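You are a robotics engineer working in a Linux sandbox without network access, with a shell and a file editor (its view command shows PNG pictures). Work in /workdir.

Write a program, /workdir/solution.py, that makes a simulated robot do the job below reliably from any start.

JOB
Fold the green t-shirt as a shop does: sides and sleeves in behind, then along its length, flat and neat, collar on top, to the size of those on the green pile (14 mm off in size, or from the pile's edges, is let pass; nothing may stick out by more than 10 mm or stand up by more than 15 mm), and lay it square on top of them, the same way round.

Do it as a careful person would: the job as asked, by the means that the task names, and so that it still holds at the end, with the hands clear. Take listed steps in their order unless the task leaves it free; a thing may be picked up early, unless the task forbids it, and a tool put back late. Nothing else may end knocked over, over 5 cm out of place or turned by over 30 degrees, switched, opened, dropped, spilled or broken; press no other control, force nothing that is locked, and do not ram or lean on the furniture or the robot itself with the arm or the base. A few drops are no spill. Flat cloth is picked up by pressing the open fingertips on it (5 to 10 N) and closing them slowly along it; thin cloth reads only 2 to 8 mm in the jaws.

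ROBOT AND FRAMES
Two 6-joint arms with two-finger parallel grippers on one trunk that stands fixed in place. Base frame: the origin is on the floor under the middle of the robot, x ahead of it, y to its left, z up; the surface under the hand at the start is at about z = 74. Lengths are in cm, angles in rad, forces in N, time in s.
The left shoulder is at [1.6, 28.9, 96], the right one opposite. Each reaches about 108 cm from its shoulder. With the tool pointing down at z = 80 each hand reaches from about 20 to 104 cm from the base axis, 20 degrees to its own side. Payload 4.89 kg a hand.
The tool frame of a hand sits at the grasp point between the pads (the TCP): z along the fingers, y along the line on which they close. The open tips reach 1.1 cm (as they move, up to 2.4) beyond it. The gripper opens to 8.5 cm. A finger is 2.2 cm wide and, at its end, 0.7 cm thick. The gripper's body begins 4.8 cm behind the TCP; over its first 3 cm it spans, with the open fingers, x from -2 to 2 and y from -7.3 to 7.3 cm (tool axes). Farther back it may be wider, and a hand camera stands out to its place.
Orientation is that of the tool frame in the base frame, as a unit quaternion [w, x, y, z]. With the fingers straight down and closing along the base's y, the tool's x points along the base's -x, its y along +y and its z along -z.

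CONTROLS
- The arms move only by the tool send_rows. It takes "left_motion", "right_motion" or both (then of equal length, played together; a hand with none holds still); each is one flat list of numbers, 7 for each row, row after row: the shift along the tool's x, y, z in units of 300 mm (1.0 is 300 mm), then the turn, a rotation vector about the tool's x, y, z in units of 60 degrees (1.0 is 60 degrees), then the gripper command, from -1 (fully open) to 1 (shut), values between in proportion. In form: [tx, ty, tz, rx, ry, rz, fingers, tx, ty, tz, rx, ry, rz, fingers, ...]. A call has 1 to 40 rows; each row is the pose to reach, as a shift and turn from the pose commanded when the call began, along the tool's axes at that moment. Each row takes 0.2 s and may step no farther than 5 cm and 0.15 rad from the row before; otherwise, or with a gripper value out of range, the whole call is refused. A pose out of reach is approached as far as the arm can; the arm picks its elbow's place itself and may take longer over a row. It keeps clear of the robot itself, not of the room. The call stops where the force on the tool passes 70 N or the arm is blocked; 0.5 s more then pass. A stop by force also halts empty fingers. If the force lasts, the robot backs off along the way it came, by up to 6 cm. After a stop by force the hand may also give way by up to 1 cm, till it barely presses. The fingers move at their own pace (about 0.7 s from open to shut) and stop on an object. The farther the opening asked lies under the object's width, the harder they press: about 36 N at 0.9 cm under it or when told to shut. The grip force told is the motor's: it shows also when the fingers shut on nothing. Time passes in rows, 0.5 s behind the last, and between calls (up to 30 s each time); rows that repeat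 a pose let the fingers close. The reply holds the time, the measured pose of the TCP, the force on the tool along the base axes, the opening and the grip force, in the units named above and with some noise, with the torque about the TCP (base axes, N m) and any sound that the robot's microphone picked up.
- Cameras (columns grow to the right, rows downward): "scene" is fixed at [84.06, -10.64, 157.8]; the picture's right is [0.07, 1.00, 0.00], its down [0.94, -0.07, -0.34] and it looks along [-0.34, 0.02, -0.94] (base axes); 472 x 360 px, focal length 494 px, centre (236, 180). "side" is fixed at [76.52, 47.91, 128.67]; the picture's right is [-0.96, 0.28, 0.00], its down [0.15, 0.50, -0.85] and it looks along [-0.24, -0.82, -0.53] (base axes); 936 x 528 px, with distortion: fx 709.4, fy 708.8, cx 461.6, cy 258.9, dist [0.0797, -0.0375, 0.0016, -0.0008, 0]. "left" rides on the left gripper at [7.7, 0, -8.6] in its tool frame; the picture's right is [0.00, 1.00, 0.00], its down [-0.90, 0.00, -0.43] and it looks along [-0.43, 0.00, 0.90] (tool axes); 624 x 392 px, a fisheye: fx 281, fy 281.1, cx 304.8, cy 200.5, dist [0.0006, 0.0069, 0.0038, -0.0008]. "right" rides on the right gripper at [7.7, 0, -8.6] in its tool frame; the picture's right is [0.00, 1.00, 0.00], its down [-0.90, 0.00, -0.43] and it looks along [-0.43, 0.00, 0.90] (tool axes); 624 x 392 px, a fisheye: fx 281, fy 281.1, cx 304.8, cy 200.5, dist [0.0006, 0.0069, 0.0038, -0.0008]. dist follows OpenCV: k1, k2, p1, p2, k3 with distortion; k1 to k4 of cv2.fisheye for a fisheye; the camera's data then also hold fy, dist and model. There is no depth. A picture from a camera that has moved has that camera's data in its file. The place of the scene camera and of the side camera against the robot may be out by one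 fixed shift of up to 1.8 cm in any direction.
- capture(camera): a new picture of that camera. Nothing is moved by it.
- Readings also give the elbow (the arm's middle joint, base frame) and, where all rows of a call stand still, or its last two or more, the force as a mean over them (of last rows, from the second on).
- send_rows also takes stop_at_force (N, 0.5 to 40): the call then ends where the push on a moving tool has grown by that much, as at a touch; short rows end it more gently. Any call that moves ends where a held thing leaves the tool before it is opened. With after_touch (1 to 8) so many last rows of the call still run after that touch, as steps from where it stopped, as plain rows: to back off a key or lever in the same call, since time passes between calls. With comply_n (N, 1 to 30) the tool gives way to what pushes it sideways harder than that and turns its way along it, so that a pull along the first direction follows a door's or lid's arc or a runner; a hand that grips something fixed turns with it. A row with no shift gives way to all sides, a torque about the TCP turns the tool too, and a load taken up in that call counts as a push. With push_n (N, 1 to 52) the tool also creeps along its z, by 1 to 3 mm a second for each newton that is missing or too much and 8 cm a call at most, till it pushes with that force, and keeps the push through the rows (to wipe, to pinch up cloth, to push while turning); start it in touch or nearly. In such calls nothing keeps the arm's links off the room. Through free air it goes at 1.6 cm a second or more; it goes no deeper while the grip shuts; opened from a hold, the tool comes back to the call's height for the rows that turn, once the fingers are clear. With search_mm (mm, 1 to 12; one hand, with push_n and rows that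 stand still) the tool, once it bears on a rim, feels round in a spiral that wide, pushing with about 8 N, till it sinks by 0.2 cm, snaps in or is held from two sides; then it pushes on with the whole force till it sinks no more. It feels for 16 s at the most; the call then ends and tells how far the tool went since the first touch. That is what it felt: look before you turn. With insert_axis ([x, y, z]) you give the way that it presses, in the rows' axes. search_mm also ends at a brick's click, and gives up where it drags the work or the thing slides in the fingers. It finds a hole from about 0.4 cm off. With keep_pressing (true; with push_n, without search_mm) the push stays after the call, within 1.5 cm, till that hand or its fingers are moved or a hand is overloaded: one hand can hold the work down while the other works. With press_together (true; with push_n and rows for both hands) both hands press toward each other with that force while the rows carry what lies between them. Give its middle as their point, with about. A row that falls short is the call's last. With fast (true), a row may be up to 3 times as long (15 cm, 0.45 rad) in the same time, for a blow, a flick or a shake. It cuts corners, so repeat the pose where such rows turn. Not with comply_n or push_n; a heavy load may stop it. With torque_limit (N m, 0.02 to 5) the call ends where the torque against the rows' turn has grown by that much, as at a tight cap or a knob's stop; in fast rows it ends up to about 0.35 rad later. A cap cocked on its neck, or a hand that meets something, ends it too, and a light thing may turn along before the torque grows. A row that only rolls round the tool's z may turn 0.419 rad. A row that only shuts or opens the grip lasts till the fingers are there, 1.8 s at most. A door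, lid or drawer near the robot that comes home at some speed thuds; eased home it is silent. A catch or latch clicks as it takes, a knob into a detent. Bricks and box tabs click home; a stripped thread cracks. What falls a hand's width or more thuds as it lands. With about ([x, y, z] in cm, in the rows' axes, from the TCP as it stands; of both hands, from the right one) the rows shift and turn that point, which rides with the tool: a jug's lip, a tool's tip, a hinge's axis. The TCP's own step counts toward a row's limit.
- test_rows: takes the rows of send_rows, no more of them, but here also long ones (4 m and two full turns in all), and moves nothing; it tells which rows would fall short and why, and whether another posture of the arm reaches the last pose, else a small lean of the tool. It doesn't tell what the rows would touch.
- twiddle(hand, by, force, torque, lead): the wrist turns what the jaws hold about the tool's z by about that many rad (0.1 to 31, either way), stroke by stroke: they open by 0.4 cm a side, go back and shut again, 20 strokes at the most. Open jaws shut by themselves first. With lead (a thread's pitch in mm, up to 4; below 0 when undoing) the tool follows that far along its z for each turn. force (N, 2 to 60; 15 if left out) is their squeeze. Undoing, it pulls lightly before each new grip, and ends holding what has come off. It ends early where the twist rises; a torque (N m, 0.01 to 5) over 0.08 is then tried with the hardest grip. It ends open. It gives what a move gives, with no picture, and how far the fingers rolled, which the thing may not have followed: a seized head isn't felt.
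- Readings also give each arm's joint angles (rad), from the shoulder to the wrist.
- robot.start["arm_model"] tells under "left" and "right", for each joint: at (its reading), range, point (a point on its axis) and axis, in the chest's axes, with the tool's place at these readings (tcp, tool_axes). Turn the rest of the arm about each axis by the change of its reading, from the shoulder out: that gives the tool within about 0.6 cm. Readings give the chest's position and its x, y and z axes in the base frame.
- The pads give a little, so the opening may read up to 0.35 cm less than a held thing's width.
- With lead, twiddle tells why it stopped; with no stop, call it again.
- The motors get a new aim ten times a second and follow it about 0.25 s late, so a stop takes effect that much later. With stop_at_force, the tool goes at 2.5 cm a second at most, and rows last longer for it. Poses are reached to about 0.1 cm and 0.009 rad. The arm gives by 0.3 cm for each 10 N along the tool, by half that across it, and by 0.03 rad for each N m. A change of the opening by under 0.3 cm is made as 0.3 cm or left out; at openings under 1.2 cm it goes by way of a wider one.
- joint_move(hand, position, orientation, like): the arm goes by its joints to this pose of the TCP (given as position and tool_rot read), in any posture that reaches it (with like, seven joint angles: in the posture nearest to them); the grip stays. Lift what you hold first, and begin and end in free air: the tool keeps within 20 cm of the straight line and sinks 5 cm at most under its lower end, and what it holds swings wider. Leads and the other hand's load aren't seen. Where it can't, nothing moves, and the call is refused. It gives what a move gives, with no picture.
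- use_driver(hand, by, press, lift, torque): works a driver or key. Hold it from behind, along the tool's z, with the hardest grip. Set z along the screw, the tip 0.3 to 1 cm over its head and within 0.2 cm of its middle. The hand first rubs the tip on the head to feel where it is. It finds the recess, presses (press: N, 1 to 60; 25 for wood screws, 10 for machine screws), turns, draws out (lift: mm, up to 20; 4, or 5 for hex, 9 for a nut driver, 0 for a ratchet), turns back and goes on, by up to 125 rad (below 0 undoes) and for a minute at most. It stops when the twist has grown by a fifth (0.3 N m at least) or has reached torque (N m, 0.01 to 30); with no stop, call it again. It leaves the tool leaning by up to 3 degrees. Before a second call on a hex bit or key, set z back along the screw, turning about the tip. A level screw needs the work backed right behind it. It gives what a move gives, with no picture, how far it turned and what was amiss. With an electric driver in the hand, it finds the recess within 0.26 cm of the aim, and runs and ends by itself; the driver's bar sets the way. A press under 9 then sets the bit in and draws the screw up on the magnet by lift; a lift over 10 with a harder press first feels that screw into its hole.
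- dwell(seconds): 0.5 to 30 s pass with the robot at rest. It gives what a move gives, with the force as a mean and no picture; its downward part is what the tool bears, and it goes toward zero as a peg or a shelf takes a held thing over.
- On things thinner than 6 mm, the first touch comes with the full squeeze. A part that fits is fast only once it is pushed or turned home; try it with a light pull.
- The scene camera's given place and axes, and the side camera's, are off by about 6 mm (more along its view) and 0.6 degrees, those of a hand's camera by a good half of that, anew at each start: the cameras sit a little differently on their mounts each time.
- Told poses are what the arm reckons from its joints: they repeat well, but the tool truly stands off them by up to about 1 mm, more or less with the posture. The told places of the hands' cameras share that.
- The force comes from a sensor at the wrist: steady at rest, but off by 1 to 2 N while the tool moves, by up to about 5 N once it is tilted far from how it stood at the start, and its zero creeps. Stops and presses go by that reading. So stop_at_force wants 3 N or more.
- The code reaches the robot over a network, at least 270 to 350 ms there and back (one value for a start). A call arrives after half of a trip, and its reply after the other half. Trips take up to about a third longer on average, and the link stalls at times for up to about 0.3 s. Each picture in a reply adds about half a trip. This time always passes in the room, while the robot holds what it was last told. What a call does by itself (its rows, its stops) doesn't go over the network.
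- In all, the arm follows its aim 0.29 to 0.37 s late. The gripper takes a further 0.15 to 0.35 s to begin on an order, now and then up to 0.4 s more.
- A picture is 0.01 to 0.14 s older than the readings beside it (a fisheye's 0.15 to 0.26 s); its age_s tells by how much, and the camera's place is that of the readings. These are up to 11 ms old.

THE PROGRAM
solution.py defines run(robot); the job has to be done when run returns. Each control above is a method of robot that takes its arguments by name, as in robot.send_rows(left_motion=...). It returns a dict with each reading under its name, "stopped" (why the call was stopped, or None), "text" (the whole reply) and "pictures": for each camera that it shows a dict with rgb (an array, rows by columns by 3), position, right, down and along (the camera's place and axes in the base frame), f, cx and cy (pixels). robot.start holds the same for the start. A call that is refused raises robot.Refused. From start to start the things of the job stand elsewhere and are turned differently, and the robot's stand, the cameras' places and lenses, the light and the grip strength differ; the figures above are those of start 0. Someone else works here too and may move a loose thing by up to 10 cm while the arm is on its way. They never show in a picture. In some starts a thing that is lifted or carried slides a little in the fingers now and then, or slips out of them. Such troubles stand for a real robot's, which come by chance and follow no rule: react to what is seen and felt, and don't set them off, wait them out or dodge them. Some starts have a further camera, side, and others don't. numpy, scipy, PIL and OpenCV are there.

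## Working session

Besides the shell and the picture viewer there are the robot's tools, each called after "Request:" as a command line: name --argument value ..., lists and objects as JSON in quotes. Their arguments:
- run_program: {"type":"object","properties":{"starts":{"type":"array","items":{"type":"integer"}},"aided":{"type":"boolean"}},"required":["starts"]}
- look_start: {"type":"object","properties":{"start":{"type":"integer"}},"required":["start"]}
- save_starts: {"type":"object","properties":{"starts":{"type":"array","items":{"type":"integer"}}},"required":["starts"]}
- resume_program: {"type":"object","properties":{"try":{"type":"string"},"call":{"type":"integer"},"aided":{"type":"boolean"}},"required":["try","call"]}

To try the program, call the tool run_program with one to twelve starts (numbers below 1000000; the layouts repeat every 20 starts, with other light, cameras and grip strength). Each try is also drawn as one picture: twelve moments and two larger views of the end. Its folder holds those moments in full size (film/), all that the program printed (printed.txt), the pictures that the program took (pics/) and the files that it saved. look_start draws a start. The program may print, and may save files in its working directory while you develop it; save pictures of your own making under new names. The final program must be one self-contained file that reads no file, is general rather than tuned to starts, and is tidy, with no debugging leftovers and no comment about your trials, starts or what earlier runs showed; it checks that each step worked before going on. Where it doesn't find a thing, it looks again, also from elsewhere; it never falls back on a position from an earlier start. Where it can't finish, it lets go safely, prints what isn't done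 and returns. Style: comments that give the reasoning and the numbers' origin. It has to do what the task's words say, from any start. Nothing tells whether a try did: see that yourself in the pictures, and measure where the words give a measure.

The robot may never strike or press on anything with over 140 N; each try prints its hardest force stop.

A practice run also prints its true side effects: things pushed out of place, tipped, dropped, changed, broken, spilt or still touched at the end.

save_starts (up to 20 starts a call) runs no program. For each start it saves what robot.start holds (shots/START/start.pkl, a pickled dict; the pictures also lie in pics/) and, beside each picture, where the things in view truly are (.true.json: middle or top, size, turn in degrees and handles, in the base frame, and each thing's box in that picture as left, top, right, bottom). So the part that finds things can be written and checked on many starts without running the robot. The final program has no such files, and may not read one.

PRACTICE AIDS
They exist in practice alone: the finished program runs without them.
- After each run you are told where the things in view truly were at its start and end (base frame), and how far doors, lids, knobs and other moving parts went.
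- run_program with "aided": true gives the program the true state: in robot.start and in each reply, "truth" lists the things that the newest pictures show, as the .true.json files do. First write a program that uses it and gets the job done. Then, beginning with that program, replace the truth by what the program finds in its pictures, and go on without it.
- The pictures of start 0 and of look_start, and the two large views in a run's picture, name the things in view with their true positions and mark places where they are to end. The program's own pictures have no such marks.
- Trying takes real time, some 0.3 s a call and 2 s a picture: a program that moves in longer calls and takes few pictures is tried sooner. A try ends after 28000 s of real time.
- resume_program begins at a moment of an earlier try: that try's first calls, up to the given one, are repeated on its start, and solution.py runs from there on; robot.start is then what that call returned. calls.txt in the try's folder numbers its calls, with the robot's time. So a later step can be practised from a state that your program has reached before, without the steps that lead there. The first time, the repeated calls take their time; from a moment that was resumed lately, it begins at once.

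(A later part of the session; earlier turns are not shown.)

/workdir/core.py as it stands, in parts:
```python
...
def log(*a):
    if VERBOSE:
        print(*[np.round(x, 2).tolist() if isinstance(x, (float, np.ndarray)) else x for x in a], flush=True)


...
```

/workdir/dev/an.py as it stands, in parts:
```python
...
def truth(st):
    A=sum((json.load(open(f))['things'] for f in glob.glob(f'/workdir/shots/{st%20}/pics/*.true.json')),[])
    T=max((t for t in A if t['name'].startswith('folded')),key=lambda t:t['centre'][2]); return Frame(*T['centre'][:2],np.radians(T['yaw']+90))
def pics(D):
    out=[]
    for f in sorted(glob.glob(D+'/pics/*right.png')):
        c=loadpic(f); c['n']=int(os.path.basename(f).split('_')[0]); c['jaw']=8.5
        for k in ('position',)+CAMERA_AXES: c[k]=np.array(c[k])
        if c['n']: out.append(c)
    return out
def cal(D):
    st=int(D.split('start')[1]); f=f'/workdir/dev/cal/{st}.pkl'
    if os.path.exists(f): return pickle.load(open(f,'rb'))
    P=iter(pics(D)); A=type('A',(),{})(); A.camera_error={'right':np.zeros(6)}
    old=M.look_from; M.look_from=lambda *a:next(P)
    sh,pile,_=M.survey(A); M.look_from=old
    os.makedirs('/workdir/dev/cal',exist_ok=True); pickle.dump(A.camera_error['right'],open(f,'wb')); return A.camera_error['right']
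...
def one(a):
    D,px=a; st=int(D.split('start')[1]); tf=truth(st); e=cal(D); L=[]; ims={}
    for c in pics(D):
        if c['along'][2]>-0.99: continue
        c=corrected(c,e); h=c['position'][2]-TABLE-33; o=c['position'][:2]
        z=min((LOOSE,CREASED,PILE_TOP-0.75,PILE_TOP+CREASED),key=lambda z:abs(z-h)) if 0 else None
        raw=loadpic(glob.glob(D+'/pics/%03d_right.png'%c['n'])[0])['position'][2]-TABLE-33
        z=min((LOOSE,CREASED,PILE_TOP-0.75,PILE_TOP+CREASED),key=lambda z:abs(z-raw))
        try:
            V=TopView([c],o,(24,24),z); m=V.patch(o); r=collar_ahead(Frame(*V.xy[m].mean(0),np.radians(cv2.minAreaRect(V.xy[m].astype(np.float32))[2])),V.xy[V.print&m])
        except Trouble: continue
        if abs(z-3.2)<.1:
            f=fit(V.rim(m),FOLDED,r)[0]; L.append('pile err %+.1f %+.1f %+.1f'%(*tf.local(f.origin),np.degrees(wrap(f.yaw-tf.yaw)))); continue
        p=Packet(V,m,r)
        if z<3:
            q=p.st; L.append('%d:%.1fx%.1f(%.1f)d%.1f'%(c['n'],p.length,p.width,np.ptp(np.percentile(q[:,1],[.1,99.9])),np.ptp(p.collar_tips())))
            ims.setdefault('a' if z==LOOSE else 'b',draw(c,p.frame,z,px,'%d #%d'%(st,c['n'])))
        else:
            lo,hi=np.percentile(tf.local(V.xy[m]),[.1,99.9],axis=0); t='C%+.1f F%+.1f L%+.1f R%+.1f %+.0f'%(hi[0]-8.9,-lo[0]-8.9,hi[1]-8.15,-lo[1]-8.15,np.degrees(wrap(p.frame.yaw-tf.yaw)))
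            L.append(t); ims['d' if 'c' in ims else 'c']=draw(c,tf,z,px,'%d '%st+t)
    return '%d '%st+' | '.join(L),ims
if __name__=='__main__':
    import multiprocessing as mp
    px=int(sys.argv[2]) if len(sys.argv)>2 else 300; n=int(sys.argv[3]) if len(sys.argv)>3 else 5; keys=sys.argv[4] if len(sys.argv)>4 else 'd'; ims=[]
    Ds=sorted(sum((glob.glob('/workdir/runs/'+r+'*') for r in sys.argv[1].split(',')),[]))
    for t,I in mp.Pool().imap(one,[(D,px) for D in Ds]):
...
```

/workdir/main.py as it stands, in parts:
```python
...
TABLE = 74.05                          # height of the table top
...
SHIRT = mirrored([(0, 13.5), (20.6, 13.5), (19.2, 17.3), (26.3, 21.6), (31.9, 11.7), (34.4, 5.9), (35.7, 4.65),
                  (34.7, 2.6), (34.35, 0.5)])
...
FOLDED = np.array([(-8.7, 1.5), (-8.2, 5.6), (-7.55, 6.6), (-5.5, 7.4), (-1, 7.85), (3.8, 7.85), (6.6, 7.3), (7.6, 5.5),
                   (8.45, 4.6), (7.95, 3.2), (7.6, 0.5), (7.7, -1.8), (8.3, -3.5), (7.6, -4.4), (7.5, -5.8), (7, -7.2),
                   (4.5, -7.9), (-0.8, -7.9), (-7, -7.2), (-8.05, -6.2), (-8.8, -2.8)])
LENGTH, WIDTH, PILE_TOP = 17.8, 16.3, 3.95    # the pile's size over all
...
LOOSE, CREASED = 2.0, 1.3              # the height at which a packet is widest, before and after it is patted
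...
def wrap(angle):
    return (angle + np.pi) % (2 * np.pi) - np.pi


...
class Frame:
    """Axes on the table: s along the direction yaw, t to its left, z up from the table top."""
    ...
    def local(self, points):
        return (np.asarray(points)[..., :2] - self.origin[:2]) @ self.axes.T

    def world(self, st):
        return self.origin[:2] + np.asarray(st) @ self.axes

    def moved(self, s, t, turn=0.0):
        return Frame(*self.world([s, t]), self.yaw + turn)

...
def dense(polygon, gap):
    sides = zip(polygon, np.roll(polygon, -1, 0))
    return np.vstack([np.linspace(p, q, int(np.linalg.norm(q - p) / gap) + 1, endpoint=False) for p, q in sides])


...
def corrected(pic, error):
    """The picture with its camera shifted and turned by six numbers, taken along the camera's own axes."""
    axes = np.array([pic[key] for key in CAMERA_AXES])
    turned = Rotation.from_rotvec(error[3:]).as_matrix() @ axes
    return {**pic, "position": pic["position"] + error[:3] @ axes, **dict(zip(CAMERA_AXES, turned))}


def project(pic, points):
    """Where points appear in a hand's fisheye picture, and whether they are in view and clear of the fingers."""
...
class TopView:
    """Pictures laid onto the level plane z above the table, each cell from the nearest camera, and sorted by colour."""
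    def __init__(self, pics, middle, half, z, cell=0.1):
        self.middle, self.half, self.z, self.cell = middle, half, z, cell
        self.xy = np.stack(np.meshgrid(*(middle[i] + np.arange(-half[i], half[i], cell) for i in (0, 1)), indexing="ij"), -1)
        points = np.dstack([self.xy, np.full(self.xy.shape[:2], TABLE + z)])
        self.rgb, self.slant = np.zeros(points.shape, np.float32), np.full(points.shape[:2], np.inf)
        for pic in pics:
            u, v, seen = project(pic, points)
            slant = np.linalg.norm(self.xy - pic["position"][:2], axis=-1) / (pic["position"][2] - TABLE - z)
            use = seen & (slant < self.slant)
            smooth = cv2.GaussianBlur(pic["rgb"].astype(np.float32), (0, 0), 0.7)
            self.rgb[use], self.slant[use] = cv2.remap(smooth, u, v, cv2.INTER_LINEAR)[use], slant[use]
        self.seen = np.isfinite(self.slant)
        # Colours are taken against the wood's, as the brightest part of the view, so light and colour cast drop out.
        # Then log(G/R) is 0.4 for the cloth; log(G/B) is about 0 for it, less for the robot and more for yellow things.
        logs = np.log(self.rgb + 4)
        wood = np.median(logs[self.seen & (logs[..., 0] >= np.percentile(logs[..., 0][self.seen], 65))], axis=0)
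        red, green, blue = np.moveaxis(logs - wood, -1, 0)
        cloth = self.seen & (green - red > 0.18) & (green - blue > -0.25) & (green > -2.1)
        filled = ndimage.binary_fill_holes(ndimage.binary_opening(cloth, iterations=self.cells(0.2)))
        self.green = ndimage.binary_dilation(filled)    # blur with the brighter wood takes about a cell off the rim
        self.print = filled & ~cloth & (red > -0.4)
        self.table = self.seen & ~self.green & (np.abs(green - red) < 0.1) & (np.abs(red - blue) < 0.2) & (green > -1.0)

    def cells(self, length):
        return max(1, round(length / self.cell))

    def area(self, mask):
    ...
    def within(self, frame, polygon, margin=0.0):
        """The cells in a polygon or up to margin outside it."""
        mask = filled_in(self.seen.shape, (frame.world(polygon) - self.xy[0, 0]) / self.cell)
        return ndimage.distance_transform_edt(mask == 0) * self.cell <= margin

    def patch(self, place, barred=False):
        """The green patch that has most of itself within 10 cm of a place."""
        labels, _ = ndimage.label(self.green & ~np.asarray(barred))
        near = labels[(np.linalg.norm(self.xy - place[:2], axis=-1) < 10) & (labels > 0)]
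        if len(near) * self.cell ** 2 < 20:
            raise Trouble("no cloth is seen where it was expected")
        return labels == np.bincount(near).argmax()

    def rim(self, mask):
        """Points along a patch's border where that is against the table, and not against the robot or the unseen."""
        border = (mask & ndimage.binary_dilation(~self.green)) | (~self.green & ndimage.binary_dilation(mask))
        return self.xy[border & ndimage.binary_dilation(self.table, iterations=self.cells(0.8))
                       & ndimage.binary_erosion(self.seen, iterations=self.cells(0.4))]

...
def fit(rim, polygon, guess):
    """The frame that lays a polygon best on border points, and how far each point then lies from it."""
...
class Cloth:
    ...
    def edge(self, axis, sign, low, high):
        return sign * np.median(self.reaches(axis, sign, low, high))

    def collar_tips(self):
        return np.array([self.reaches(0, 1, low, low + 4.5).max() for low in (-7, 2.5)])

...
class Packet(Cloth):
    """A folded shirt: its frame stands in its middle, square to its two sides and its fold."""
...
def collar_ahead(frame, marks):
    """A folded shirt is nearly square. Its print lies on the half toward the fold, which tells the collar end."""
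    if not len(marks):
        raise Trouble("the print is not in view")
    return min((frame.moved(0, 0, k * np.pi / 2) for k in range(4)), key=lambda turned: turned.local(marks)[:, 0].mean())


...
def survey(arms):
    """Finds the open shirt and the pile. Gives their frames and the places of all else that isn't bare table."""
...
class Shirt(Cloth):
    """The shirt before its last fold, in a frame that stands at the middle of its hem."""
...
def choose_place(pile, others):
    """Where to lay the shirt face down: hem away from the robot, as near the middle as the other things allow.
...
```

View /workdir/dev/s.png

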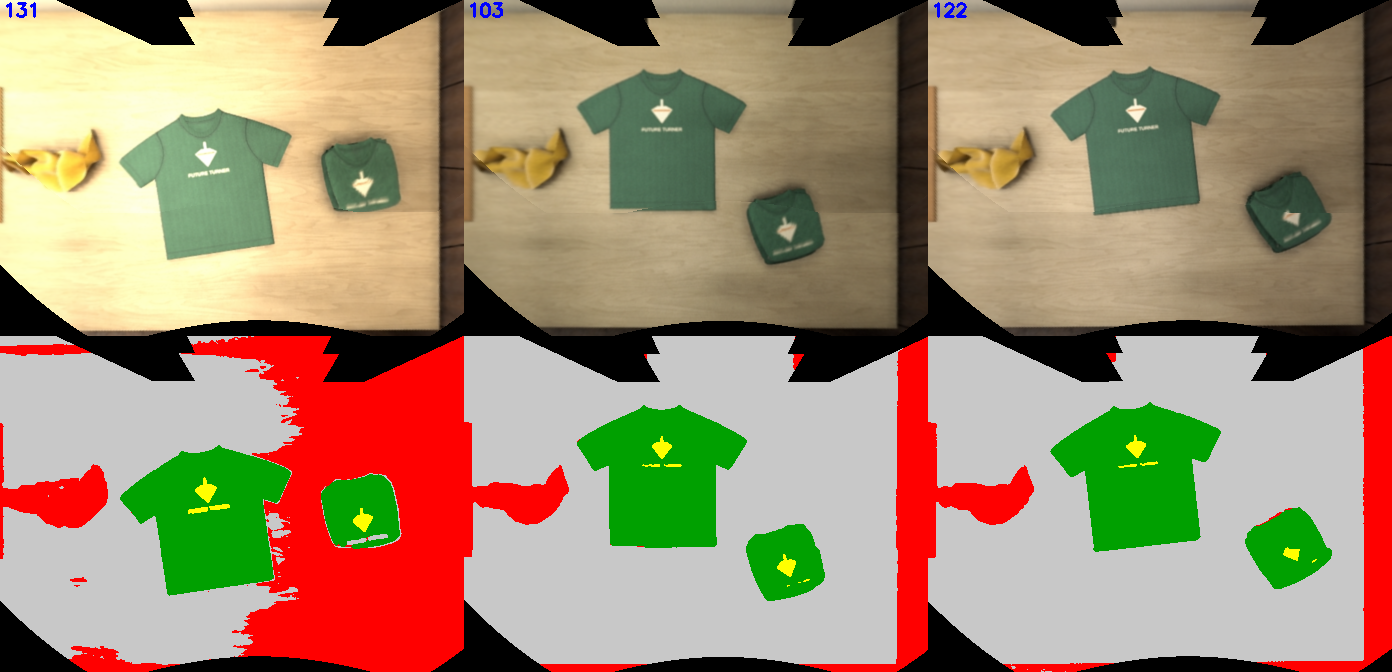

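```bash
cd /workdir && python3 - <<'EOF'
s=open('main.py').read()
old=s[s.index("        # Colours are taken against the wood's"):s.index("    def cells(self")]
new='''        # Colours are taken against the wood's, as the brightest part of the view, so light and colour cast drop out.
        # Then log(G/R) is 0.4 for the cloth; log(G/B) is about 0 for it, less for the robot and more for yellow things.
        # Where the picture is burnt out, its colours are false: that is wood, print or something yellow, never cloth.
        logs, burnt = np.log(self.rgb + 4), self.rgb.max(-1) > 245
        bright = self.seen & (self.rgb[..., 0] >= min(np.percentile(self.rgb[..., 0][self.seen], 65), 190))
        red, green, blue = np.moveaxis(logs - np.median(logs[bright & ~burnt], axis=0), -1, 0)
        cloth = self.seen & ~burnt & (green - red > 0.18) & (green - blue > -0.25) & (green > -2.1)
        wood = np.where(burnt, green - blue < 0.2, (np.abs(green - red) < 0.1) & (np.abs(red - blue) < 0.2) & (green > -1.0))
        filled = ndimage.binary_fill_holes(ndimage.binary_opening(cloth, iterations=self.cells(0.2)))
        self.green = ndimage.binary_dilation(filled)    # blur with the brighter wood takes about a cell off the rim
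        self.print = filled & ~cloth & (red > -0.4)
        self.table = self.seen & ~self.green & wood

'''
open('main.py','w').write(s.replace(old,new))
EOF
OMP_NUM_THREADS=1 python3 dev/t16.py 088,106 131,116,124
```

```text
100 clip 0.00 others 1330 place y -0.5 cam [ 0.197  0.437  0.662 -0.     0.002  0.002]
101 clip 0.00 others 757 place y 0.0 cam [-0.147  0.093  0.058  0.007  0.004 -0.002]
102 clip 0.00 others 621 place y 0.0 cam [ 0.307 -0.416  0.494  0.007 -0.005 -0.001]
103 clip 0.00 others 842 place y 8.0 cam [-0.281  0.165 -0.82   0.003 -0.003  0.006]
105 clip 0.00 others 625 place y 0.0 cam [-0.058 -0.033  0.965  0.008 -0.008  0.   ]
107 clip 0.00 others 781 place y 0.0 cam [ 0.376 -0.123 -0.527  0.009 -0.007  0.002]
109 clip 0.00 others 705 place y 0.0 cam [ 0.242 -0.146 -0.136  0.001 -0.002  0.001]
112 clip 0.00 others 799 place y 0.0 cam [ 0.37  -0.14  -0.42  -0.002 -0.009 -0.002]
114 clip 0.00 others 941 place y 0.0 cam [-0.019  0.253 -1.269  0.002 -0.002  0.004]
116 clip 0.12 others 575 place y -0.5 cam [ 0.055 -0.034  0.237 -0.002 -0.006 -0.001]
120 clip 0.00 others 1589 place y -0.5 cam [-0.457 -0.055 -0.559 -0.002  0.003 -0.006]
122 clip 0.00 others 848 place y 0.0 cam [ 0.277  0.013 -0.561 -0.002  0.003 -0.004]
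124 clip 0.04 others 718 place y 2.0 cam [-0.211  0.239  0.46  -0.007 -0.002  0.005]
126 clip 0.00 others 721 place y 0.5 cam [ 0.008  0.24   0.291  0.005 -0.001  0.003]
128 clip 0.00 others 783 place y 0.0 cam [-0.245 -0.117 -0.472  0.002 -0.003  0.001]
130 clip 0.00 others 719 place y 0.0 cam [-0.478 -0.107  0.105  0.006 -0.004 -0.006]
131 clip 0.51 others 630 place y 0.0 cam [ 0.163  0.118  0.792 -0.     0.002  0.003]
133 clip 0.00 others 762 place y 1.5 cam [-0.486  0.241  0.538  0.009 -0.005 -0.005]
135 clip 0.00 others 765 place y 0.0 cam [ 0.033  0.008 -0.338  0.006  0.002 -0.003]
137 clip 0.00 others 842 place y 1.5 cam [ 0.288  0.23   0.493  0.003 -0.002 -0.003]
138 clip 0.00 others 655 place y 0.0 cam [-0.257 -0.087  0.524  0.005 -0.01  -0.001]
139 clip 0.00 others 380 place y 1.5 cam [-0.293 -0.128  0.571 -0.003 -0.002 -0.001]
```

View /workdir/dev/s.png

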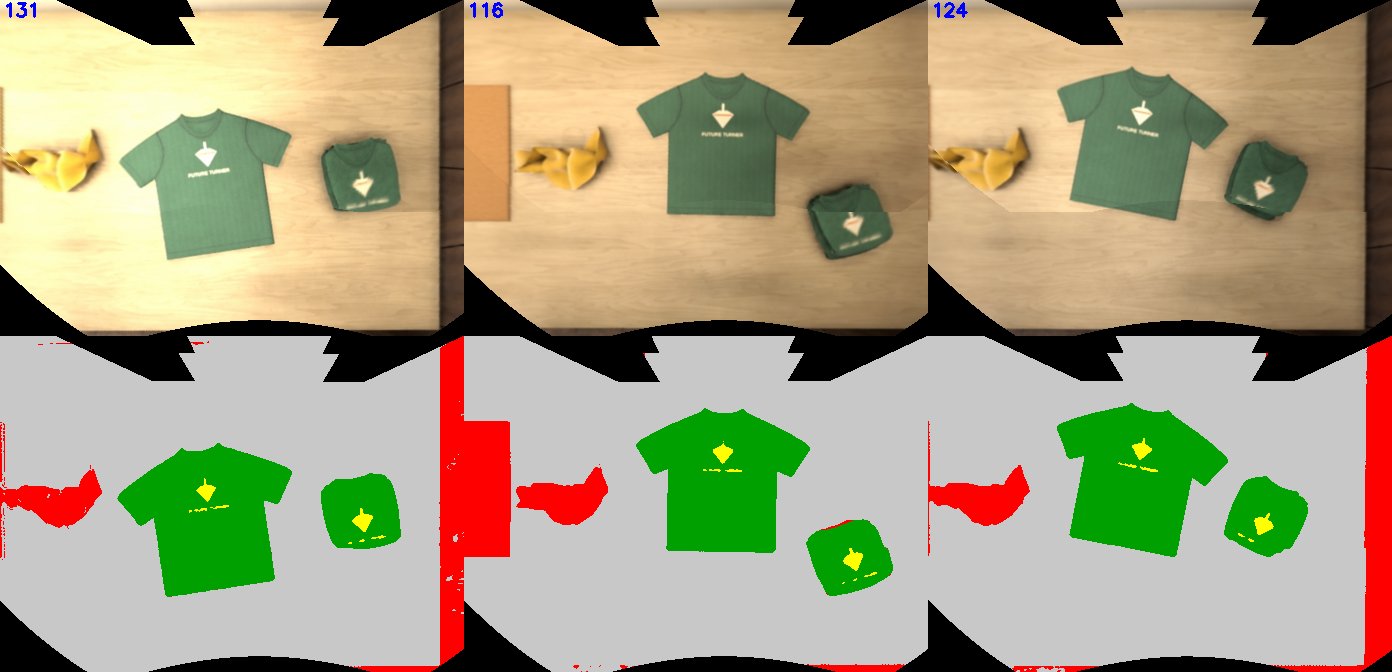

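```bash
cd /workdir; rm dev/cal/131.pkl; OMP_NUM_THREADS=1 python3 dev/an.py 106_start131 300 4 abcd; cat > dev/t17.py <<'EOF'
# robustness of seeing against gain / cast
import sys; sys.path.insert(0,'/workdir/dev')
from an import *
def one(a):
    D,g=a
    st=int(D.split('start')[1]); PP=pics(D); tf=truth(st)
    for p in PP: p['rgb']=np.clip(p['rgb']*np.array(g),0,255).astype(np.uint8)
    P=iter(PP); A=type('A',(),{})(); A.camera_error={'right':np.zeros(6)}; used=[]
    def lf(*a):
        p=next(P); used.append(p); return p
    M.look_from=lf
    try:
        sh,pile,oth=M.survey(A); pl=M.choose_place(pile,oth)
    except Exception as e: return '%d %s FAIL %r'%(st,g,e)
    e=A.camera_error['right']; t='%d %s clip %.2f n%d oth %.0f y %.1f'%(st,g,(PP[0]['rgb'].max(-1)>245).mean(),len(used),len(oth)/16,pl.origin[1])
    fr=sh
    for c in P:
        raw=c['position'][2]-TABLE; c=corrected(c,e); o=c['position'][:2]
        try:
            if c['along'][2]<-.99:
                z=min((LOOSE,CREASED,PILE_TOP-0.75,PILE_TOP+CREASED),key=lambda z:abs(z-raw+33))
                V=TopView([c],o,(24,24),z); m=V.patch(o); r=collar_ahead(Frame(*V.xy[m].mean(0),np.radians(cv2.minAreaRect(V.xy[m].astype(np.float32))[2])),V.xy[V.print&m])
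                if abs(z-3.2)<.1:
                    f=fit(V.rim(m),FOLDED,r)[0]; t+=' pile %+.1f %+.1f %+.0f'%(*tf.local(f.origin),np.degrees(wrap(f.yaw-tf.yaw))); break
                p=Packet(V,m,r); t+=' %.1fx%.1f'%(p.length,p.width)
            elif abs(raw-45)<.5:
                mid=np.r_[o+[11.25,0],TABLE]; V=TopView([c],mid,(32,34),.35,.125); s=Shirt(V,V.patch(mid,barred=V.within(pile,FOLDED,1.0)),fr); fr=s.frame
                t+=' %s%d:%.2f/%.1f'%('UD'[not s.face_up],s.sides_in,s.likeness,s.collar-s.hem)
        except Exception as ex: t+=' ERR %r'%ex
    return t
if __name__=='__main__':
    import multiprocessing as mp
    G=[(1,1,1),(1.3,1.3,1.3),(1.8,1.8,1.8),(.4,.4,.4),(1.1,1,.8),(.85,1,1.2)]
    for t in mp.Pool().imap(one,[(glob.glob('/workdir/runs/'+r)[0],g) for r in ('106_start131','088_start116','088_start103') for g in G]): print(t)
EOF
OMP_NUM_THREADS=1 python3 dev/t17.py
```

```text
131 97:15.9x15.1(15.3)d0.0 | 101:15.9x15.1(15.3)d0.0 | 115:16.2x15.3(15.3)d0.8 | 130:17.2x15.3(15.4)d0.5 | 158:17.7x15.8(16.0)d0.2 | pile err -0.0 +0.1 +0.9 | C-0.5 F-0.3 L+1.8 R-0.1 +1 | C-0.3 F-0.1 L+1.8 R+0.1 +0 | C-0.3 F-0.0 L+1.6 R+0.4 -0 | C-0.3 F-0.0 L+1.5 R+0.6 -0 | C-0.2 F-0.0 L+1.3 R+0.8 -1
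131 (1, 1, 1) clip 0.38 n4 oth 630 y 0.0 U0:0.98/35.6 D0:0.94/33.7 D0:0.95/35.3 D1:0.97/35.1 D2:0.96/35.0 15.9x15.1 15.9x15.1 16.2x15.3 17.2x15.3 17.7x15.8 pile -0.0 +0.1 +1
131 (1.3, 1.3, 1.3) clip 0.55 n12 oth 410 y 0.0 16.1x15.2 16.0x15.2 16.5x15.5 17.4x15.4 17.9x16.0 pile +0.0 -0.0 +1
131 (1.8, 1.8, 1.8) FAIL GiveUp('the open shirt and the pile were not both found')
131 (0.4, 0.4, 0.4) clip 0.00 n4 oth 3711 y 8.0 U0:0.97/35.2 D0:0.92/33.2 D0:0.94/35.1 D1:0.97/35.1 D2:0.97/35.2 16.0x15.1 16.0x15.1 16.4x15.4 17.3x15.3 17.9x15.9 pile +0.1 +0.2 +1
131 (1.1, 1, 0.8) clip 0.48 n4 oth 579 y 0.0 U0:0.98/35.8 D0:0.94/33.8 D0:0.96/35.5 D1:0.98/35.4 D2:0.96/35.2 16.0x15.1 16.0x15.1 16.3x15.3 17.3x15.3 17.8x15.8 pile +0.0 +0.1 +1
131 (0.85, 1, 1.2) clip 0.18 n4 oth 656 y 0.0 U0:0.98/35.5 D0:0.93/33.6 D0:0.94/35.1 D1:0.97/35.1 D2:0.96/35.1 15.9x15.0 15.9x15.0 16.2x15.3 17.2x15.2 17.8x15.8 pile -0.0 +0.1 +1
116 (1, 1, 1) clip 0.02 n4 oth 575 y -0.5 U0:0.98/35.4 D0:0.93/33.6 D0:0.95/35.1 D1:0.97/35.0 D2:0.95/35.0 16.8x15.7 17.1x15.9 18.1x16.3 pile +0.1 +0.0 +0
116 (1.3, 1.3, 1.3) clip 0.39 n4 oth 170 y -0.5 U0:0.98/35.4 D0:0.93/33.6 D0:0.95/35.2 D1:0.97/35.1 D2:0.95/35.1 16.8x15.8 17.1x15.9 18.2x16.3 pile +0.1 +0.0 +0
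116 (1.8, 1.8, 1.8) clip 0.60 n12 oth 150 y -0.5 16.4x15.5 16.9x15.7 18.0x16.1 pile +0.4 +0.1 +0
116 (0.4, 0.4, 0.4) clip 0.00 n4 oth 576 y -0.5 U0:0.98/35.3 D0:0.93/33.6 D0:0.95/35.1 D1:0.97/35.1 D2:0.96/35.1 16.8x15.8 17.1x15.9 18.2x16.3 pile +0.1 +0.0 +0
116 (1.1, 1, 0.8) clip 0.16 n4 oth 337 y -0.5 U0:0.98/35.4 D0:0.93/33.8 D0:0.95/35.1 D1:0.97/35.1 D2:0.96/35.1 16.8x15.8 17.1x15.9 18.2x16.3 pile +0.1 +0.0 +0
116 (0.85, 1, 1.2) clip 0.00 n4 oth 578 y -1.0 U0:0.98/35.3 D0:0.93/33.6 D0:0.95/35.1 D1:0.97/35.1 D2:0.96/35.1 16.8x15.8 17.1x15.9 18.2x16.3 pile +0.1 +0.0 +0
103 (1, 1, 1) clip 0.00 n4 oth 842 y 8.0 U0:0.98/35.4 D0:0.97/35.3 D1:0.97/35.3 D2:0.96/35.4 16.5x14.9 16.5x14.8 16.7x14.8 16.7x14.8 17.5x15.3 pile -0.1 +0.1 +1
103 (1.3, 1.3, 1.3) clip 0.03 n4 oth 833 y 8.0 U0:0.98/35.3 D0:0.97/35.3 D1:0.98/35.4 D2:0.96/35.4 16.5x14.9 16.5x14.8 16.7x14.8 16.7x14.8 17.4x15.3 pile -0.1 +0.1 +1
103 (1.8, 1.8, 1.8) clip 0.44 n4 oth 749 y 8.0 U0:0.98/35.2 D0:0.98/35.4 D1:0.97/35.4 D2:0.96/35.6 16.5x14.8 16.4x14.9 16.7x14.8 16.7x14.8 17.5x15.3 pile +0.0 +0.1 +0
103 (0.4, 0.4, 0.4) clip 0.00 n4 oth 825 y 8.0 U0:0.98/35.3 D0:0.97/35.3 D1:0.97/35.3 D2:0.96/35.4 16.5x14.8 16.5x14.8 16.7x14.8 16.7x14.8 17.4x15.3 pile -0.1 +0.1 +1
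103 (1.1, 1, 0.8) clip 0.00 n4 oth 840 y 8.0 U0:0.98/35.3 D0:0.97/35.3 D1:0.98/35.4 D2:0.96/35.5 16.5x14.8 16.5x14.9 16.7x14.8 16.7x14.8 17.5x15.3 pile -0.1 +0.1 +1
103 (0.85, 1, 1.2) clip 0.00 n4 oth 843 y 8.0 U0:0.98/35.3 D0:0.97/35.3 D1:0.97/35.4 D2:0.96/35.4 16.5x14.9 16.5x14.8 16.7x14.8 16.7x14.8 17.5x15.3 pile -0.1 +0.1 +1
```

```bash
cd /workdir && python3 - <<'EOF'
s=open('main.py').read()
s=s.replace("logs, burnt = np.log(self.rgb + 4), self.rgb.max(-1) > 245","logs, burnt = np.log(self.rgb + 4), self.rgb[..., 0] > 245")
s=s.replace("# Where the picture is burnt out, its colours are false: that is wood, print or something yellow, never cloth.","# Where the red is burnt out, the colour is false: that is wood, print or something yellow, never the cloth.")
open('main.py','w').write(s)
EOF
OMP_NUM_THREADS=1 python3 dev/t17.py | cut -c1-150 | grep -v "^103"; python3 - <<'EOF'
import glob,numpy as np,cv2,os
seen={}
for D in sorted(glob.glob('/workdir/runs/*')):
    st=int(D.split('start')[1]); f=D+'/pics/000_right.png'
    if st not in seen and os.path.exists(f): 
        im=cv2.imread(f); seen[st]=(int(np.percentile(im[60:200,150:470,2],70)),round((im[...,2]>245).mean(),2))
print(len(seen),sorted(seen.items(),key=lambda kv:kv[1])[:6],sorted(seen.items(),key=lambda kv:kv[1])[-8:])
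EOF
```

```text
131 (1, 1, 1) clip 0.38 n4 oth 630 y 0.0 U0:0.98/35.6 D0:0.94/33.8 D0:0.95/35.2 D1:0.97/35.2 D2:0.96/35.0 15.9x15.1 15.9x15.1 16.2x15.3 17.3x15.3 17.7
131 (1.3, 1.3, 1.3) clip 0.55 n12 oth 409 y 0.0 16.1x15.2 16.0x15.2 16.5x15.5 17.4x15.4 17.9x16.0 pile +0.0 -0.0 +1
131 (1.8, 1.8, 1.8) FAIL GiveUp('the open shirt and the pile were not both found')
131 (0.4, 0.4, 0.4) clip 0.00 n4 oth 3711 y 8.0 U0:0.97/35.2 D0:0.92/33.2 D0:0.94/35.1 D1:0.97/35.1 D2:0.97/35.2 16.0x15.1 16.0x15.1 16.4x15.4 17.3x15
131 (1.1, 1, 0.8) clip 0.48 n4 oth 579 y 0.0 U0:0.98/35.9 D0:0.94/33.8 D0:0.96/35.5 D1:0.98/35.4 D2:0.96/35.2 16.0x15.1 16.0x15.1 16.3x15.3 17.3x15.3 
131 (0.85, 1, 1.2) clip 0.18 n4 oth 3346 y 7.5 U0:0.98/35.3 D0:0.92/33.3 D0:0.94/35.1 D1:0.97/35.1 D2:0.97/35.2 16.0x15.1 16.0x15.1 16.4x15.4 17.4x15.
116 (1, 1, 1) clip 0.02 n4 oth 575 y -0.5 U0:0.98/35.4 D0:0.93/33.6 D0:0.95/35.1 D1:0.97/35.0 D2:0.95/35.0 16.8x15.7 17.1x15.9 18.1x16.3 pile +0.1 +0.
116 (1.3, 1.3, 1.3) clip 0.39 n4 oth 170 y -0.5 U0:0.98/35.4 D0:0.93/33.6 D0:0.95/35.2 D1:0.97/35.1 D2:0.96/35.1 16.8x15.8 17.1x15.9 18.2x16.3 pile +0
116 (1.8, 1.8, 1.8) clip 0.60 n12 oth 151 y -0.5 16.4x15.5 16.9x15.7 18.0x16.1 pile +0.4 +0.1 +0
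116 (0.4, 0.4, 0.4) clip 0.00 n4 oth 576 y -0.5 U0:0.98/35.3 D0:0.93/33.6 D0:0.95/35.1 D1:0.97/35.1 D2:0.96/35.1 16.8x15.8 17.1x15.9 18.2x16.3 pile +0
116 (1.1, 1, 0.8) clip 0.16 n4 oth 337 y -0.5 U0:0.98/35.4 D0:0.93/33.8 D0:0.95/35.1 D1:0.97/35.1 D2:0.96/35.1 16.8x15.8 17.1x15.9 18.2x16.3 pile +0.1
116 (0.85, 1, 1.2) clip 0.00 n4 oth 578 y -1.0 U0:0.98/35.3 D0:0.93/33.6 D0:0.95/35.1 D1:0.97/35.1 D2:0.96/35.1 16.8x15.8 17.1x15.9 18.2x16.3 pile +0.
62 [(105, (107, np.float64(0.0))), (77, (118, np.float64(0.0))), (137, (123, np.float64(0.0))), (58, (125, np.float64(0.0))), (10, (130, np.float64(0.0))), (101, (130, np.float64(0.0)))] [(116, (185, np.float64(0.0))), (120, (187, np.float64(0.0))), (76, (188, np.float64(0.0))), (55, (189, np.float64(0.0))), (20, (191, np.float64(0.0))), (7, (191, np.float64(0.02))), (40, (199, np.float64(0.0))), (131, (231, np.float64(0.3)))]
```

```bash
cd /workdir && cat > dev/t18.py <<'EOF'
# clearance against place y; how the flip landed; strip measures
import sys; sys.path.insert(0,'/workdir/dev')
from an import *
def one(D):
    st=int(D.split('start')[1]); P=iter(pics(D)); A=type('A',(),{})(); A.camera_error={'right':np.zeros(6)}
    M.look_from=lambda *a:next(P)
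    sh,pile,oth=M.survey(A); e=A.camera_error['right']
    things=cKDTree(np.vstack([oth,pile.world(dense(FOLDED*1.08,.5))]))
    t='%d '%st+' '.join('%4.1f'%things.query(Frame(72.5,y,np.pi).world(dense(SHIRT,.5)))[0].min() for y in (0,2,4,6,8))+' |'
    fr=sh; last={}
    for c in P:
        raw=c['position'][2]-TABLE; c=corrected(c,e); o=c['position'][:2]
        if c['along'][2]<-.99:
            V=TopView([c],o,(24,24),LOOSE); m=V.patch(o); r=collar_ahead(Frame(*V.xy[m].mean(0),np.radians(cv2.minAreaRect(V.xy[m].astype(np.float32))[2])),V.xy[V.print&m])
            p=Packet(V,m,r); pk=' pk %.1fx%.1f d%.1f'%(p.length,p.width,np.ptp(p.collar_tips())); break
        elif abs(raw-45)<.5:
            mid=np.r_[o+[11.25,0],TABLE]; V=TopView([c],mid,(32,34),.35,.125); s=Shirt(V,V.patch(mid,barred=V.within(pile,FOLDED,1.0)),fr); fr=s.frame
            if not s.face_up: last[s.sides_in]=s
    s=last[0]; t+=' flip %s'%s.frame; s=last[2]
    t+=' strip L %.1f'%(s.collar-s.hem)+' w '+' '.join('%.1f/%.1f'%(s.edge(1,1,a,a+3),-s.edge(1,-1,a,a+3)) for a in (2,14,26))+pk
    return t
if __name__=='__main__':
    import multiprocessing as mp
    Ds=sorted(sum((glob.glob('/workdir/runs/'+r+'*') for r in sys.argv[1].split(',')),[]))
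    for t in mp.Pool().imap(one,Ds): print(t)
EOF
OMP_NUM_THREADS=1 python3 dev/t18.py 088,106
```

```text
100  3.8  1.8  0.0  0.0  0.0 | flip (72.18, -0.66, -179.6 deg) strip L 35.4 w 7.7/7.7 7.8/7.7 7.9/7.4 pk 17.4x15.1 d0.0
101 11.6 11.5  9.9  8.0  6.0 | flip (72.20, -0.05, -180.0 deg) strip L 35.4 w 8.1/7.8 7.9/8.0 7.8/7.9 pk 17.4x15.5 d0.1
102  5.2  7.0  8.8  7.3  5.3 | flip (72.01, 0.19, -179.4 deg) strip L 35.5 w 7.7/7.5 7.8/7.9 7.6/7.9 pk 17.3x15.3 d0.2
103  0.0  0.1  0.2  2.0  4.0 | flip (71.96, 8.16, -178.7 deg) strip L 35.4 w 7.6/7.6 7.8/7.7 8.1/7.4 pk 16.5x14.9 d0.1
105 11.6 11.4  9.7  7.8  5.8 | flip (72.13, 0.12, -179.2 deg) strip L 35.4 w 7.8/7.7 7.9/8.0 7.8/7.9 pk 17.3x15.3 d0.0
107 12.5 10.5  8.5  6.5  4.5 | flip (72.13, 0.02, -179.7 deg) strip L 35.3 w 8.0/7.7 7.7/7.9 7.6/7.8 pk 17.1x15.4 d0.3
109 12.6 11.0  9.0  7.0  5.0 | flip (72.06, 0.28, -179.3 deg) strip L 35.4 w 7.7/7.6 7.9/7.9 8.0/7.9 pk 16.5x15.0 d1.5
112  9.5 10.3  8.3  6.3  4.3 | flip (72.31, -0.06, -179.9 deg) strip L 35.4 w 7.7/7.6 7.7/7.8 7.3/7.9 pk 17.3x15.1 d0.6
114  8.7 10.5  8.5  6.5  4.5 | flip (72.14, 0.03, 179.8 deg) strip L 35.4 w 8.0/8.0 8.1/8.1 7.6/7.9 pk 17.5x15.5 d0.2
116  3.5  1.5  0.0  0.0  0.0 | flip (72.28, 0.11, -179.9 deg) strip L 35.0 w 7.9/8.1 8.1/8.3 8.1/8.1 pk 16.8x15.7 d0.0
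120  3.8  1.8  0.2  0.0  0.0 | flip (72.30, -0.50, 179.7 deg) strip L 35.4 w 7.7/7.7 7.8/7.8 7.6/7.6 pk 17.4x15.0 d0.3
122  4.5  6.3  8.1  7.0  5.0 | flip (72.06, 0.03, 179.5 deg) strip L 35.3 w 7.7/7.6 7.9/8.0 7.8/7.8 pk 17.6x15.3 d0.4
124  2.3  4.1  5.8  7.5  6.0 | flip (72.08, 2.24, -179.0 deg) strip L 35.3 w 7.7/7.5 7.8/7.8 7.7/7.9 pk 17.3x15.3 d0.1
126  3.8  5.7  7.5  7.8  5.8 | flip (72.20, 0.66, -179.2 deg) strip L 35.4 w 7.8/7.6 7.7/7.9 7.6/7.7 pk 17.3x15.2 d0.5
128  9.0 11.0  9.3  7.3  5.3 | flip (72.02, 0.01, -179.8 deg) strip L 35.4 w 7.7/7.5 7.6/7.9 7.2/7.9 pk 17.4x15.2 d0.3
130 11.4 11.5  9.8  7.8  5.8 | flip (72.10, -0.03, -179.9 deg) strip L 35.3 w 7.7/7.6 7.7/7.9 7.5/7.8 pk 17.2x15.1 d0.4
131  9.0 10.9 10.0  8.0  6.0 | flip (72.37, 9.03, -178.1 deg) strip L 35.0 w 7.7/7.8 8.0/8.1 8.0/8.0 pk 15.9x15.1 d0.0
133  2.5  4.4  5.0  3.0  1.0 | flip (72.09, 1.62, 179.5 deg) strip L 35.3 w 7.7/7.6 7.8/7.9 7.5/7.8 pk 17.2x15.0 d0.7
135  5.1  6.9  8.8  7.3  5.3 | flip (71.96, 0.12, -179.5 deg) strip L 35.3 w 7.6/7.5 7.3/7.7 7.0/7.9 pk 17.3x14.6 d0.7
137  2.9  4.7  4.3  2.3  0.3 | flip (72.27, 1.37, 179.7 deg) strip L 35.2 w 7.9/7.8 7.9/7.9 7.5/7.9 pk 17.4x15.3 d0.3
138  5.4  7.1  8.8  7.5  5.5 | flip (72.10, 0.19, -179.8 deg) strip L 35.3 w 7.8/7.6 7.7/7.9 7.6/7.9 pk 17.4x15.1 d0.4
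139  2.5  4.5  5.0  3.0  1.0 | flip (71.95, 1.47, 179.8 deg) strip L 35.3 w 7.8/7.6 7.9/8.0 7.6/7.8 pk 17.3x15.0 d0.6
```

```bash
cd /workdir && cat > dev/t19.py <<'EOF'
# t19.py starts stage px: the shirt (collar up) at a stage (0,1,2 sides in), last look of that stage
import sys; sys.path.insert(0,'/workdir/dev')
from an import *
def stages(D):
    st=int(D.split('start')[1]); e=cal(D); pile=truth(st); fr=Frame(72,0,np.pi); last={}
    for c in pics(D)[4:]:
        raw=c['position'][2]-TABLE; c=corrected(c,e); o=c['position'][:2]
        if c['along'][2]<-.99: break
        if abs(raw-45)<.5:
            mid=np.r_[o+[11.25,0],TABLE]; V=TopView([c],mid,(32,34),.35,.125); s=Shirt(V,V.patch(mid,barred=V.within(pile,FOLDED,1.0)),fr)
            if not s.face_up: last[s.sides_in]=s,c; fr=s.frame
    return last
def one(a):
    st,ks,px,H=a; D=sorted(d for d in glob.glob('/workdir/runs/*_start%s'%st) if len(glob.glob(d+'/pics/*'))>30)[0]; L=stages(D); out=[]
    for k in ks:
        s,c=L[int(k)]; tf=s.frame.moved(25,0); g=np.linspace(H,-H,px); S,Tt=np.meshgrid(g,g,indexing='ij'); u,v,_=project(c,np.dstack([tf.world(np.dstack([S,Tt])),np.full(S.shape,TABLE+.4)]))
        im=cv2.remap(c['rgb'],u,v,cv2.INTER_CUBIC)[...,1].astype(float); m=np.median(im[px//3:2*px//3,px//3:2*px//3]); im=np.clip((im/m-.55)*260,0,255).astype(np.uint8); im=np.dstack([im]*3)
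        cv2.putText(im,st,(3,14),0,.5,(0,0,255),2); out.append(im)
    return out
if __name__=='__main__':
    import multiprocessing as mp
    S=sys.argv[1].split(','); px=int(sys.argv[3]); n=int(sys.argv[4]); H=float(sys.argv[5]); ims=sum(mp.Pool().map(one,[(s,sys.argv[2],px,H) for s in S]),[])
    while len(ims)%n: ims.append(ims[0]*0)
    cv2.imwrite('/workdir/dev/s.png',np.vstack([np.hstack(ims[i:i+n]) for i in range(0,len(ims),n)])[:,:,::-1])
EOF
OMP_NUM_THREADS=1 python3 dev/t19.py 103,109,116,131,101,105,124,122,128,135,100,137 2 350 4 12
```

```text
(no output)
```

View /workdir/dev/s.png

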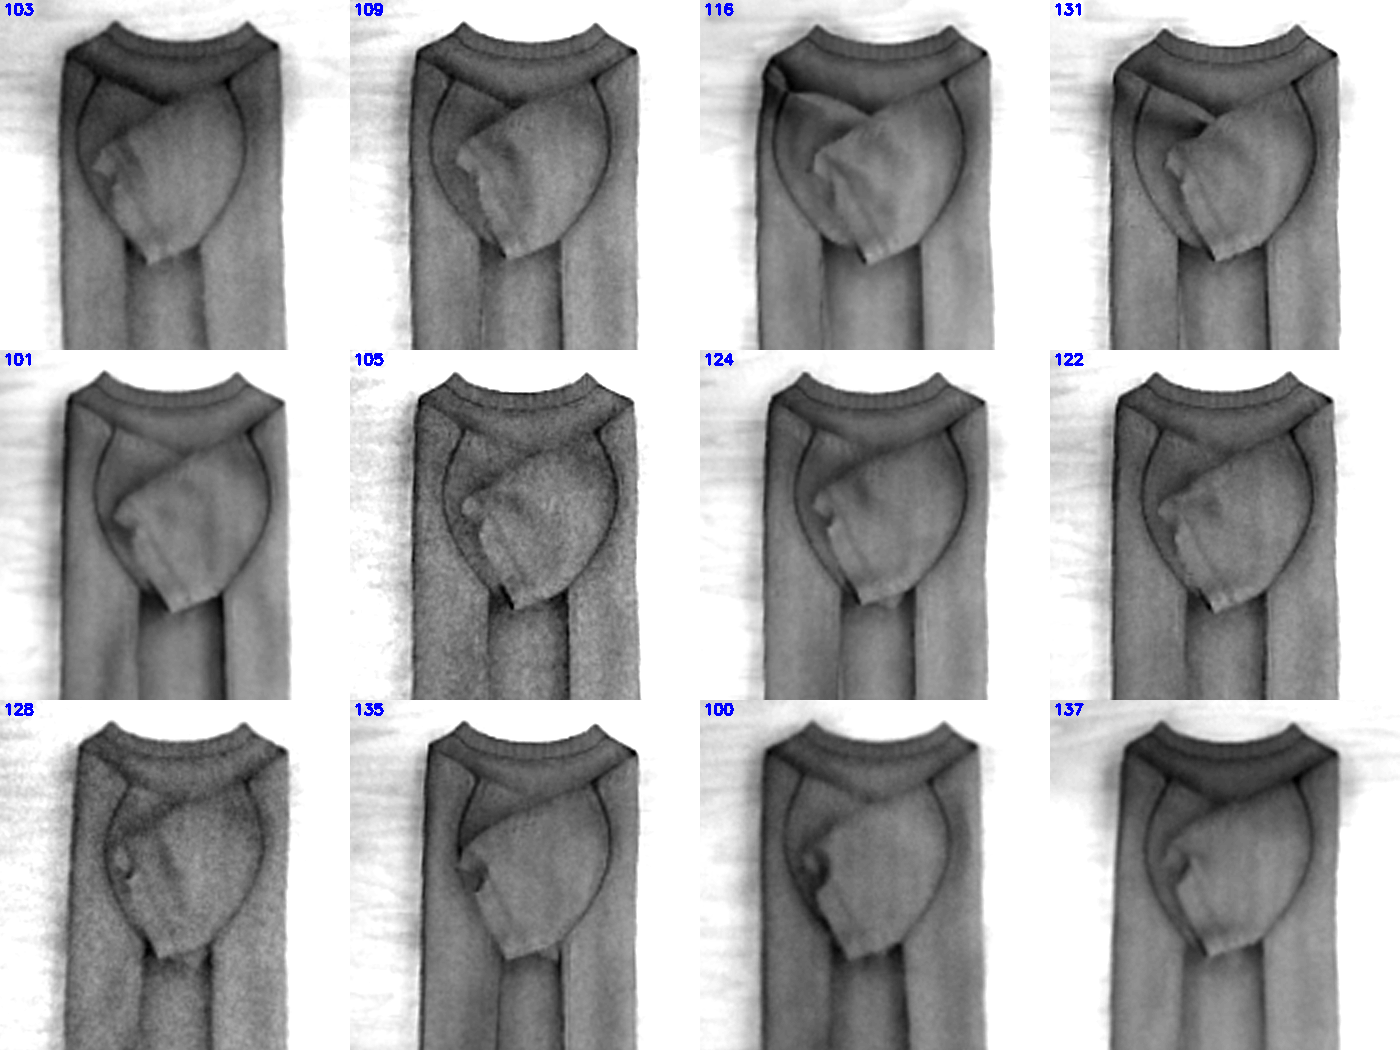

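```bash
cd /workdir && sed -i 's/tf=s.frame.moved(25,0)/tf=s.frame.moved(25,9 if k=="0" else 0)/' dev/t19.py && OMP_NUM_THREADS=1 python3 dev/t19.py 103,109,116,131,101,135 01 350 4 14
```

```text
(no output)
```

View /workdir/dev/s.png

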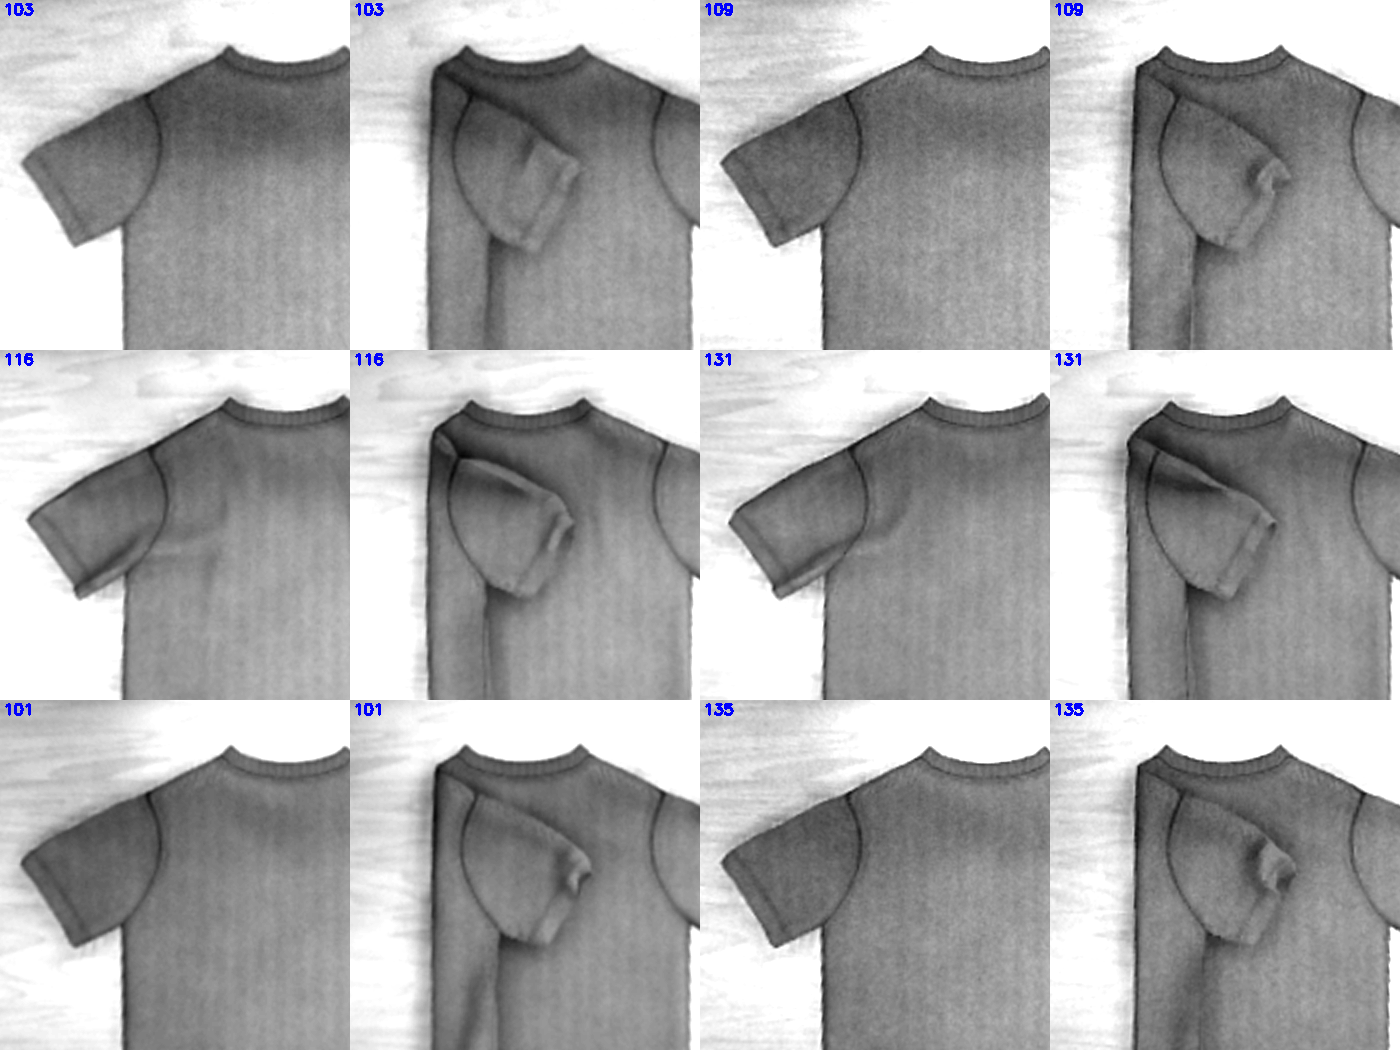

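```bash
cd /workdir && for d in runs/10[789]_* runs/11[012]_*; do echo "$d: $(cat $d/printed.txt | tr '\n' ' ' | cut -c1-200)"; done; ls runs/106_start131; sed -n 60,72p runs/106_start131/calls.txt | cut -c1-220; for d in runs/088_* runs/106_*; do echo -n "$(basename $d):$(grep -c 'push_n.*4\b' $d/calls.txt) "; done
```

```text
runs/107_start131: [66.91894764  8.15727902 77.23634137] 0.39 [-0.8, -0.6, 0.9] 2.19 [-1.4, -0.4, -0.1] 2.19 [-1.4, -0.3, 0.0] 2.19 [-1.1, -0.5, 0.2] 2.19 [-1.0, -0.7, 0.0] 2.19 [-0.6, -0.4, -0.3] 2.19 [-0.8, -0.2, -0.3
runs/108_start131: [44.62588028  7.69320687 74.52111517] 0.45 [-1.8, 0.0, 7.0] 0.45 0.45 0.45 0.45 0.45 0.45 0.45 0.39 
runs/109_start124: [44.31237521  1.83641971 74.49059141] 0.61 [-1.7, 0.4, 7.1] 0.49 0.49 0.49 0.49 0.49 0.49 0.49 0.49 
runs/110_start131: jaws [0.48] [np.float64(0.44)]     top 5.8516.2 x 15.0 [8.12436507 8.10806795] 
runs/111_start103: jaws [0.44] [np.float64(0.42)]     top 3.5517.2 x 15.0 [8.2491119 8.9548968] 
runs/112_start109: jaws [0.56] [np.float64(0.49)]     top 6.4515.4 x 14.7 [7.81129917 7.59861668] 
calls.txt
film
film.png
pics
printed.txt
solution.py
60 135.1 s send_rows
61 136.5 s send_rows
62 136.7 s capture
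63 140.0 s send_rows
64 144.1 s send_rows
65 145.5 s send_rows
66 145.8 s capture
67 147.6 s send_rows
68 150.0 s send_rows
69 153.0 s send_rows
70 158.6 s send_rows
71 161.4 s send_rows
72 165.0 s send_rows
088_start100:0 088_start101:0 088_start102:0 088_start103:0 088_start105:0 088_start107:0 088_start109:0 088_start112:0 088_start114:0 088_start116:0 106_start120:0 106_start122:0 106_start124:0 106_start126:0 106_start128:0 106_start130:0 106_start131:0 106_start133:0 106_start135:0 106_start137:0 106_start138:0 106_start139:0 
```

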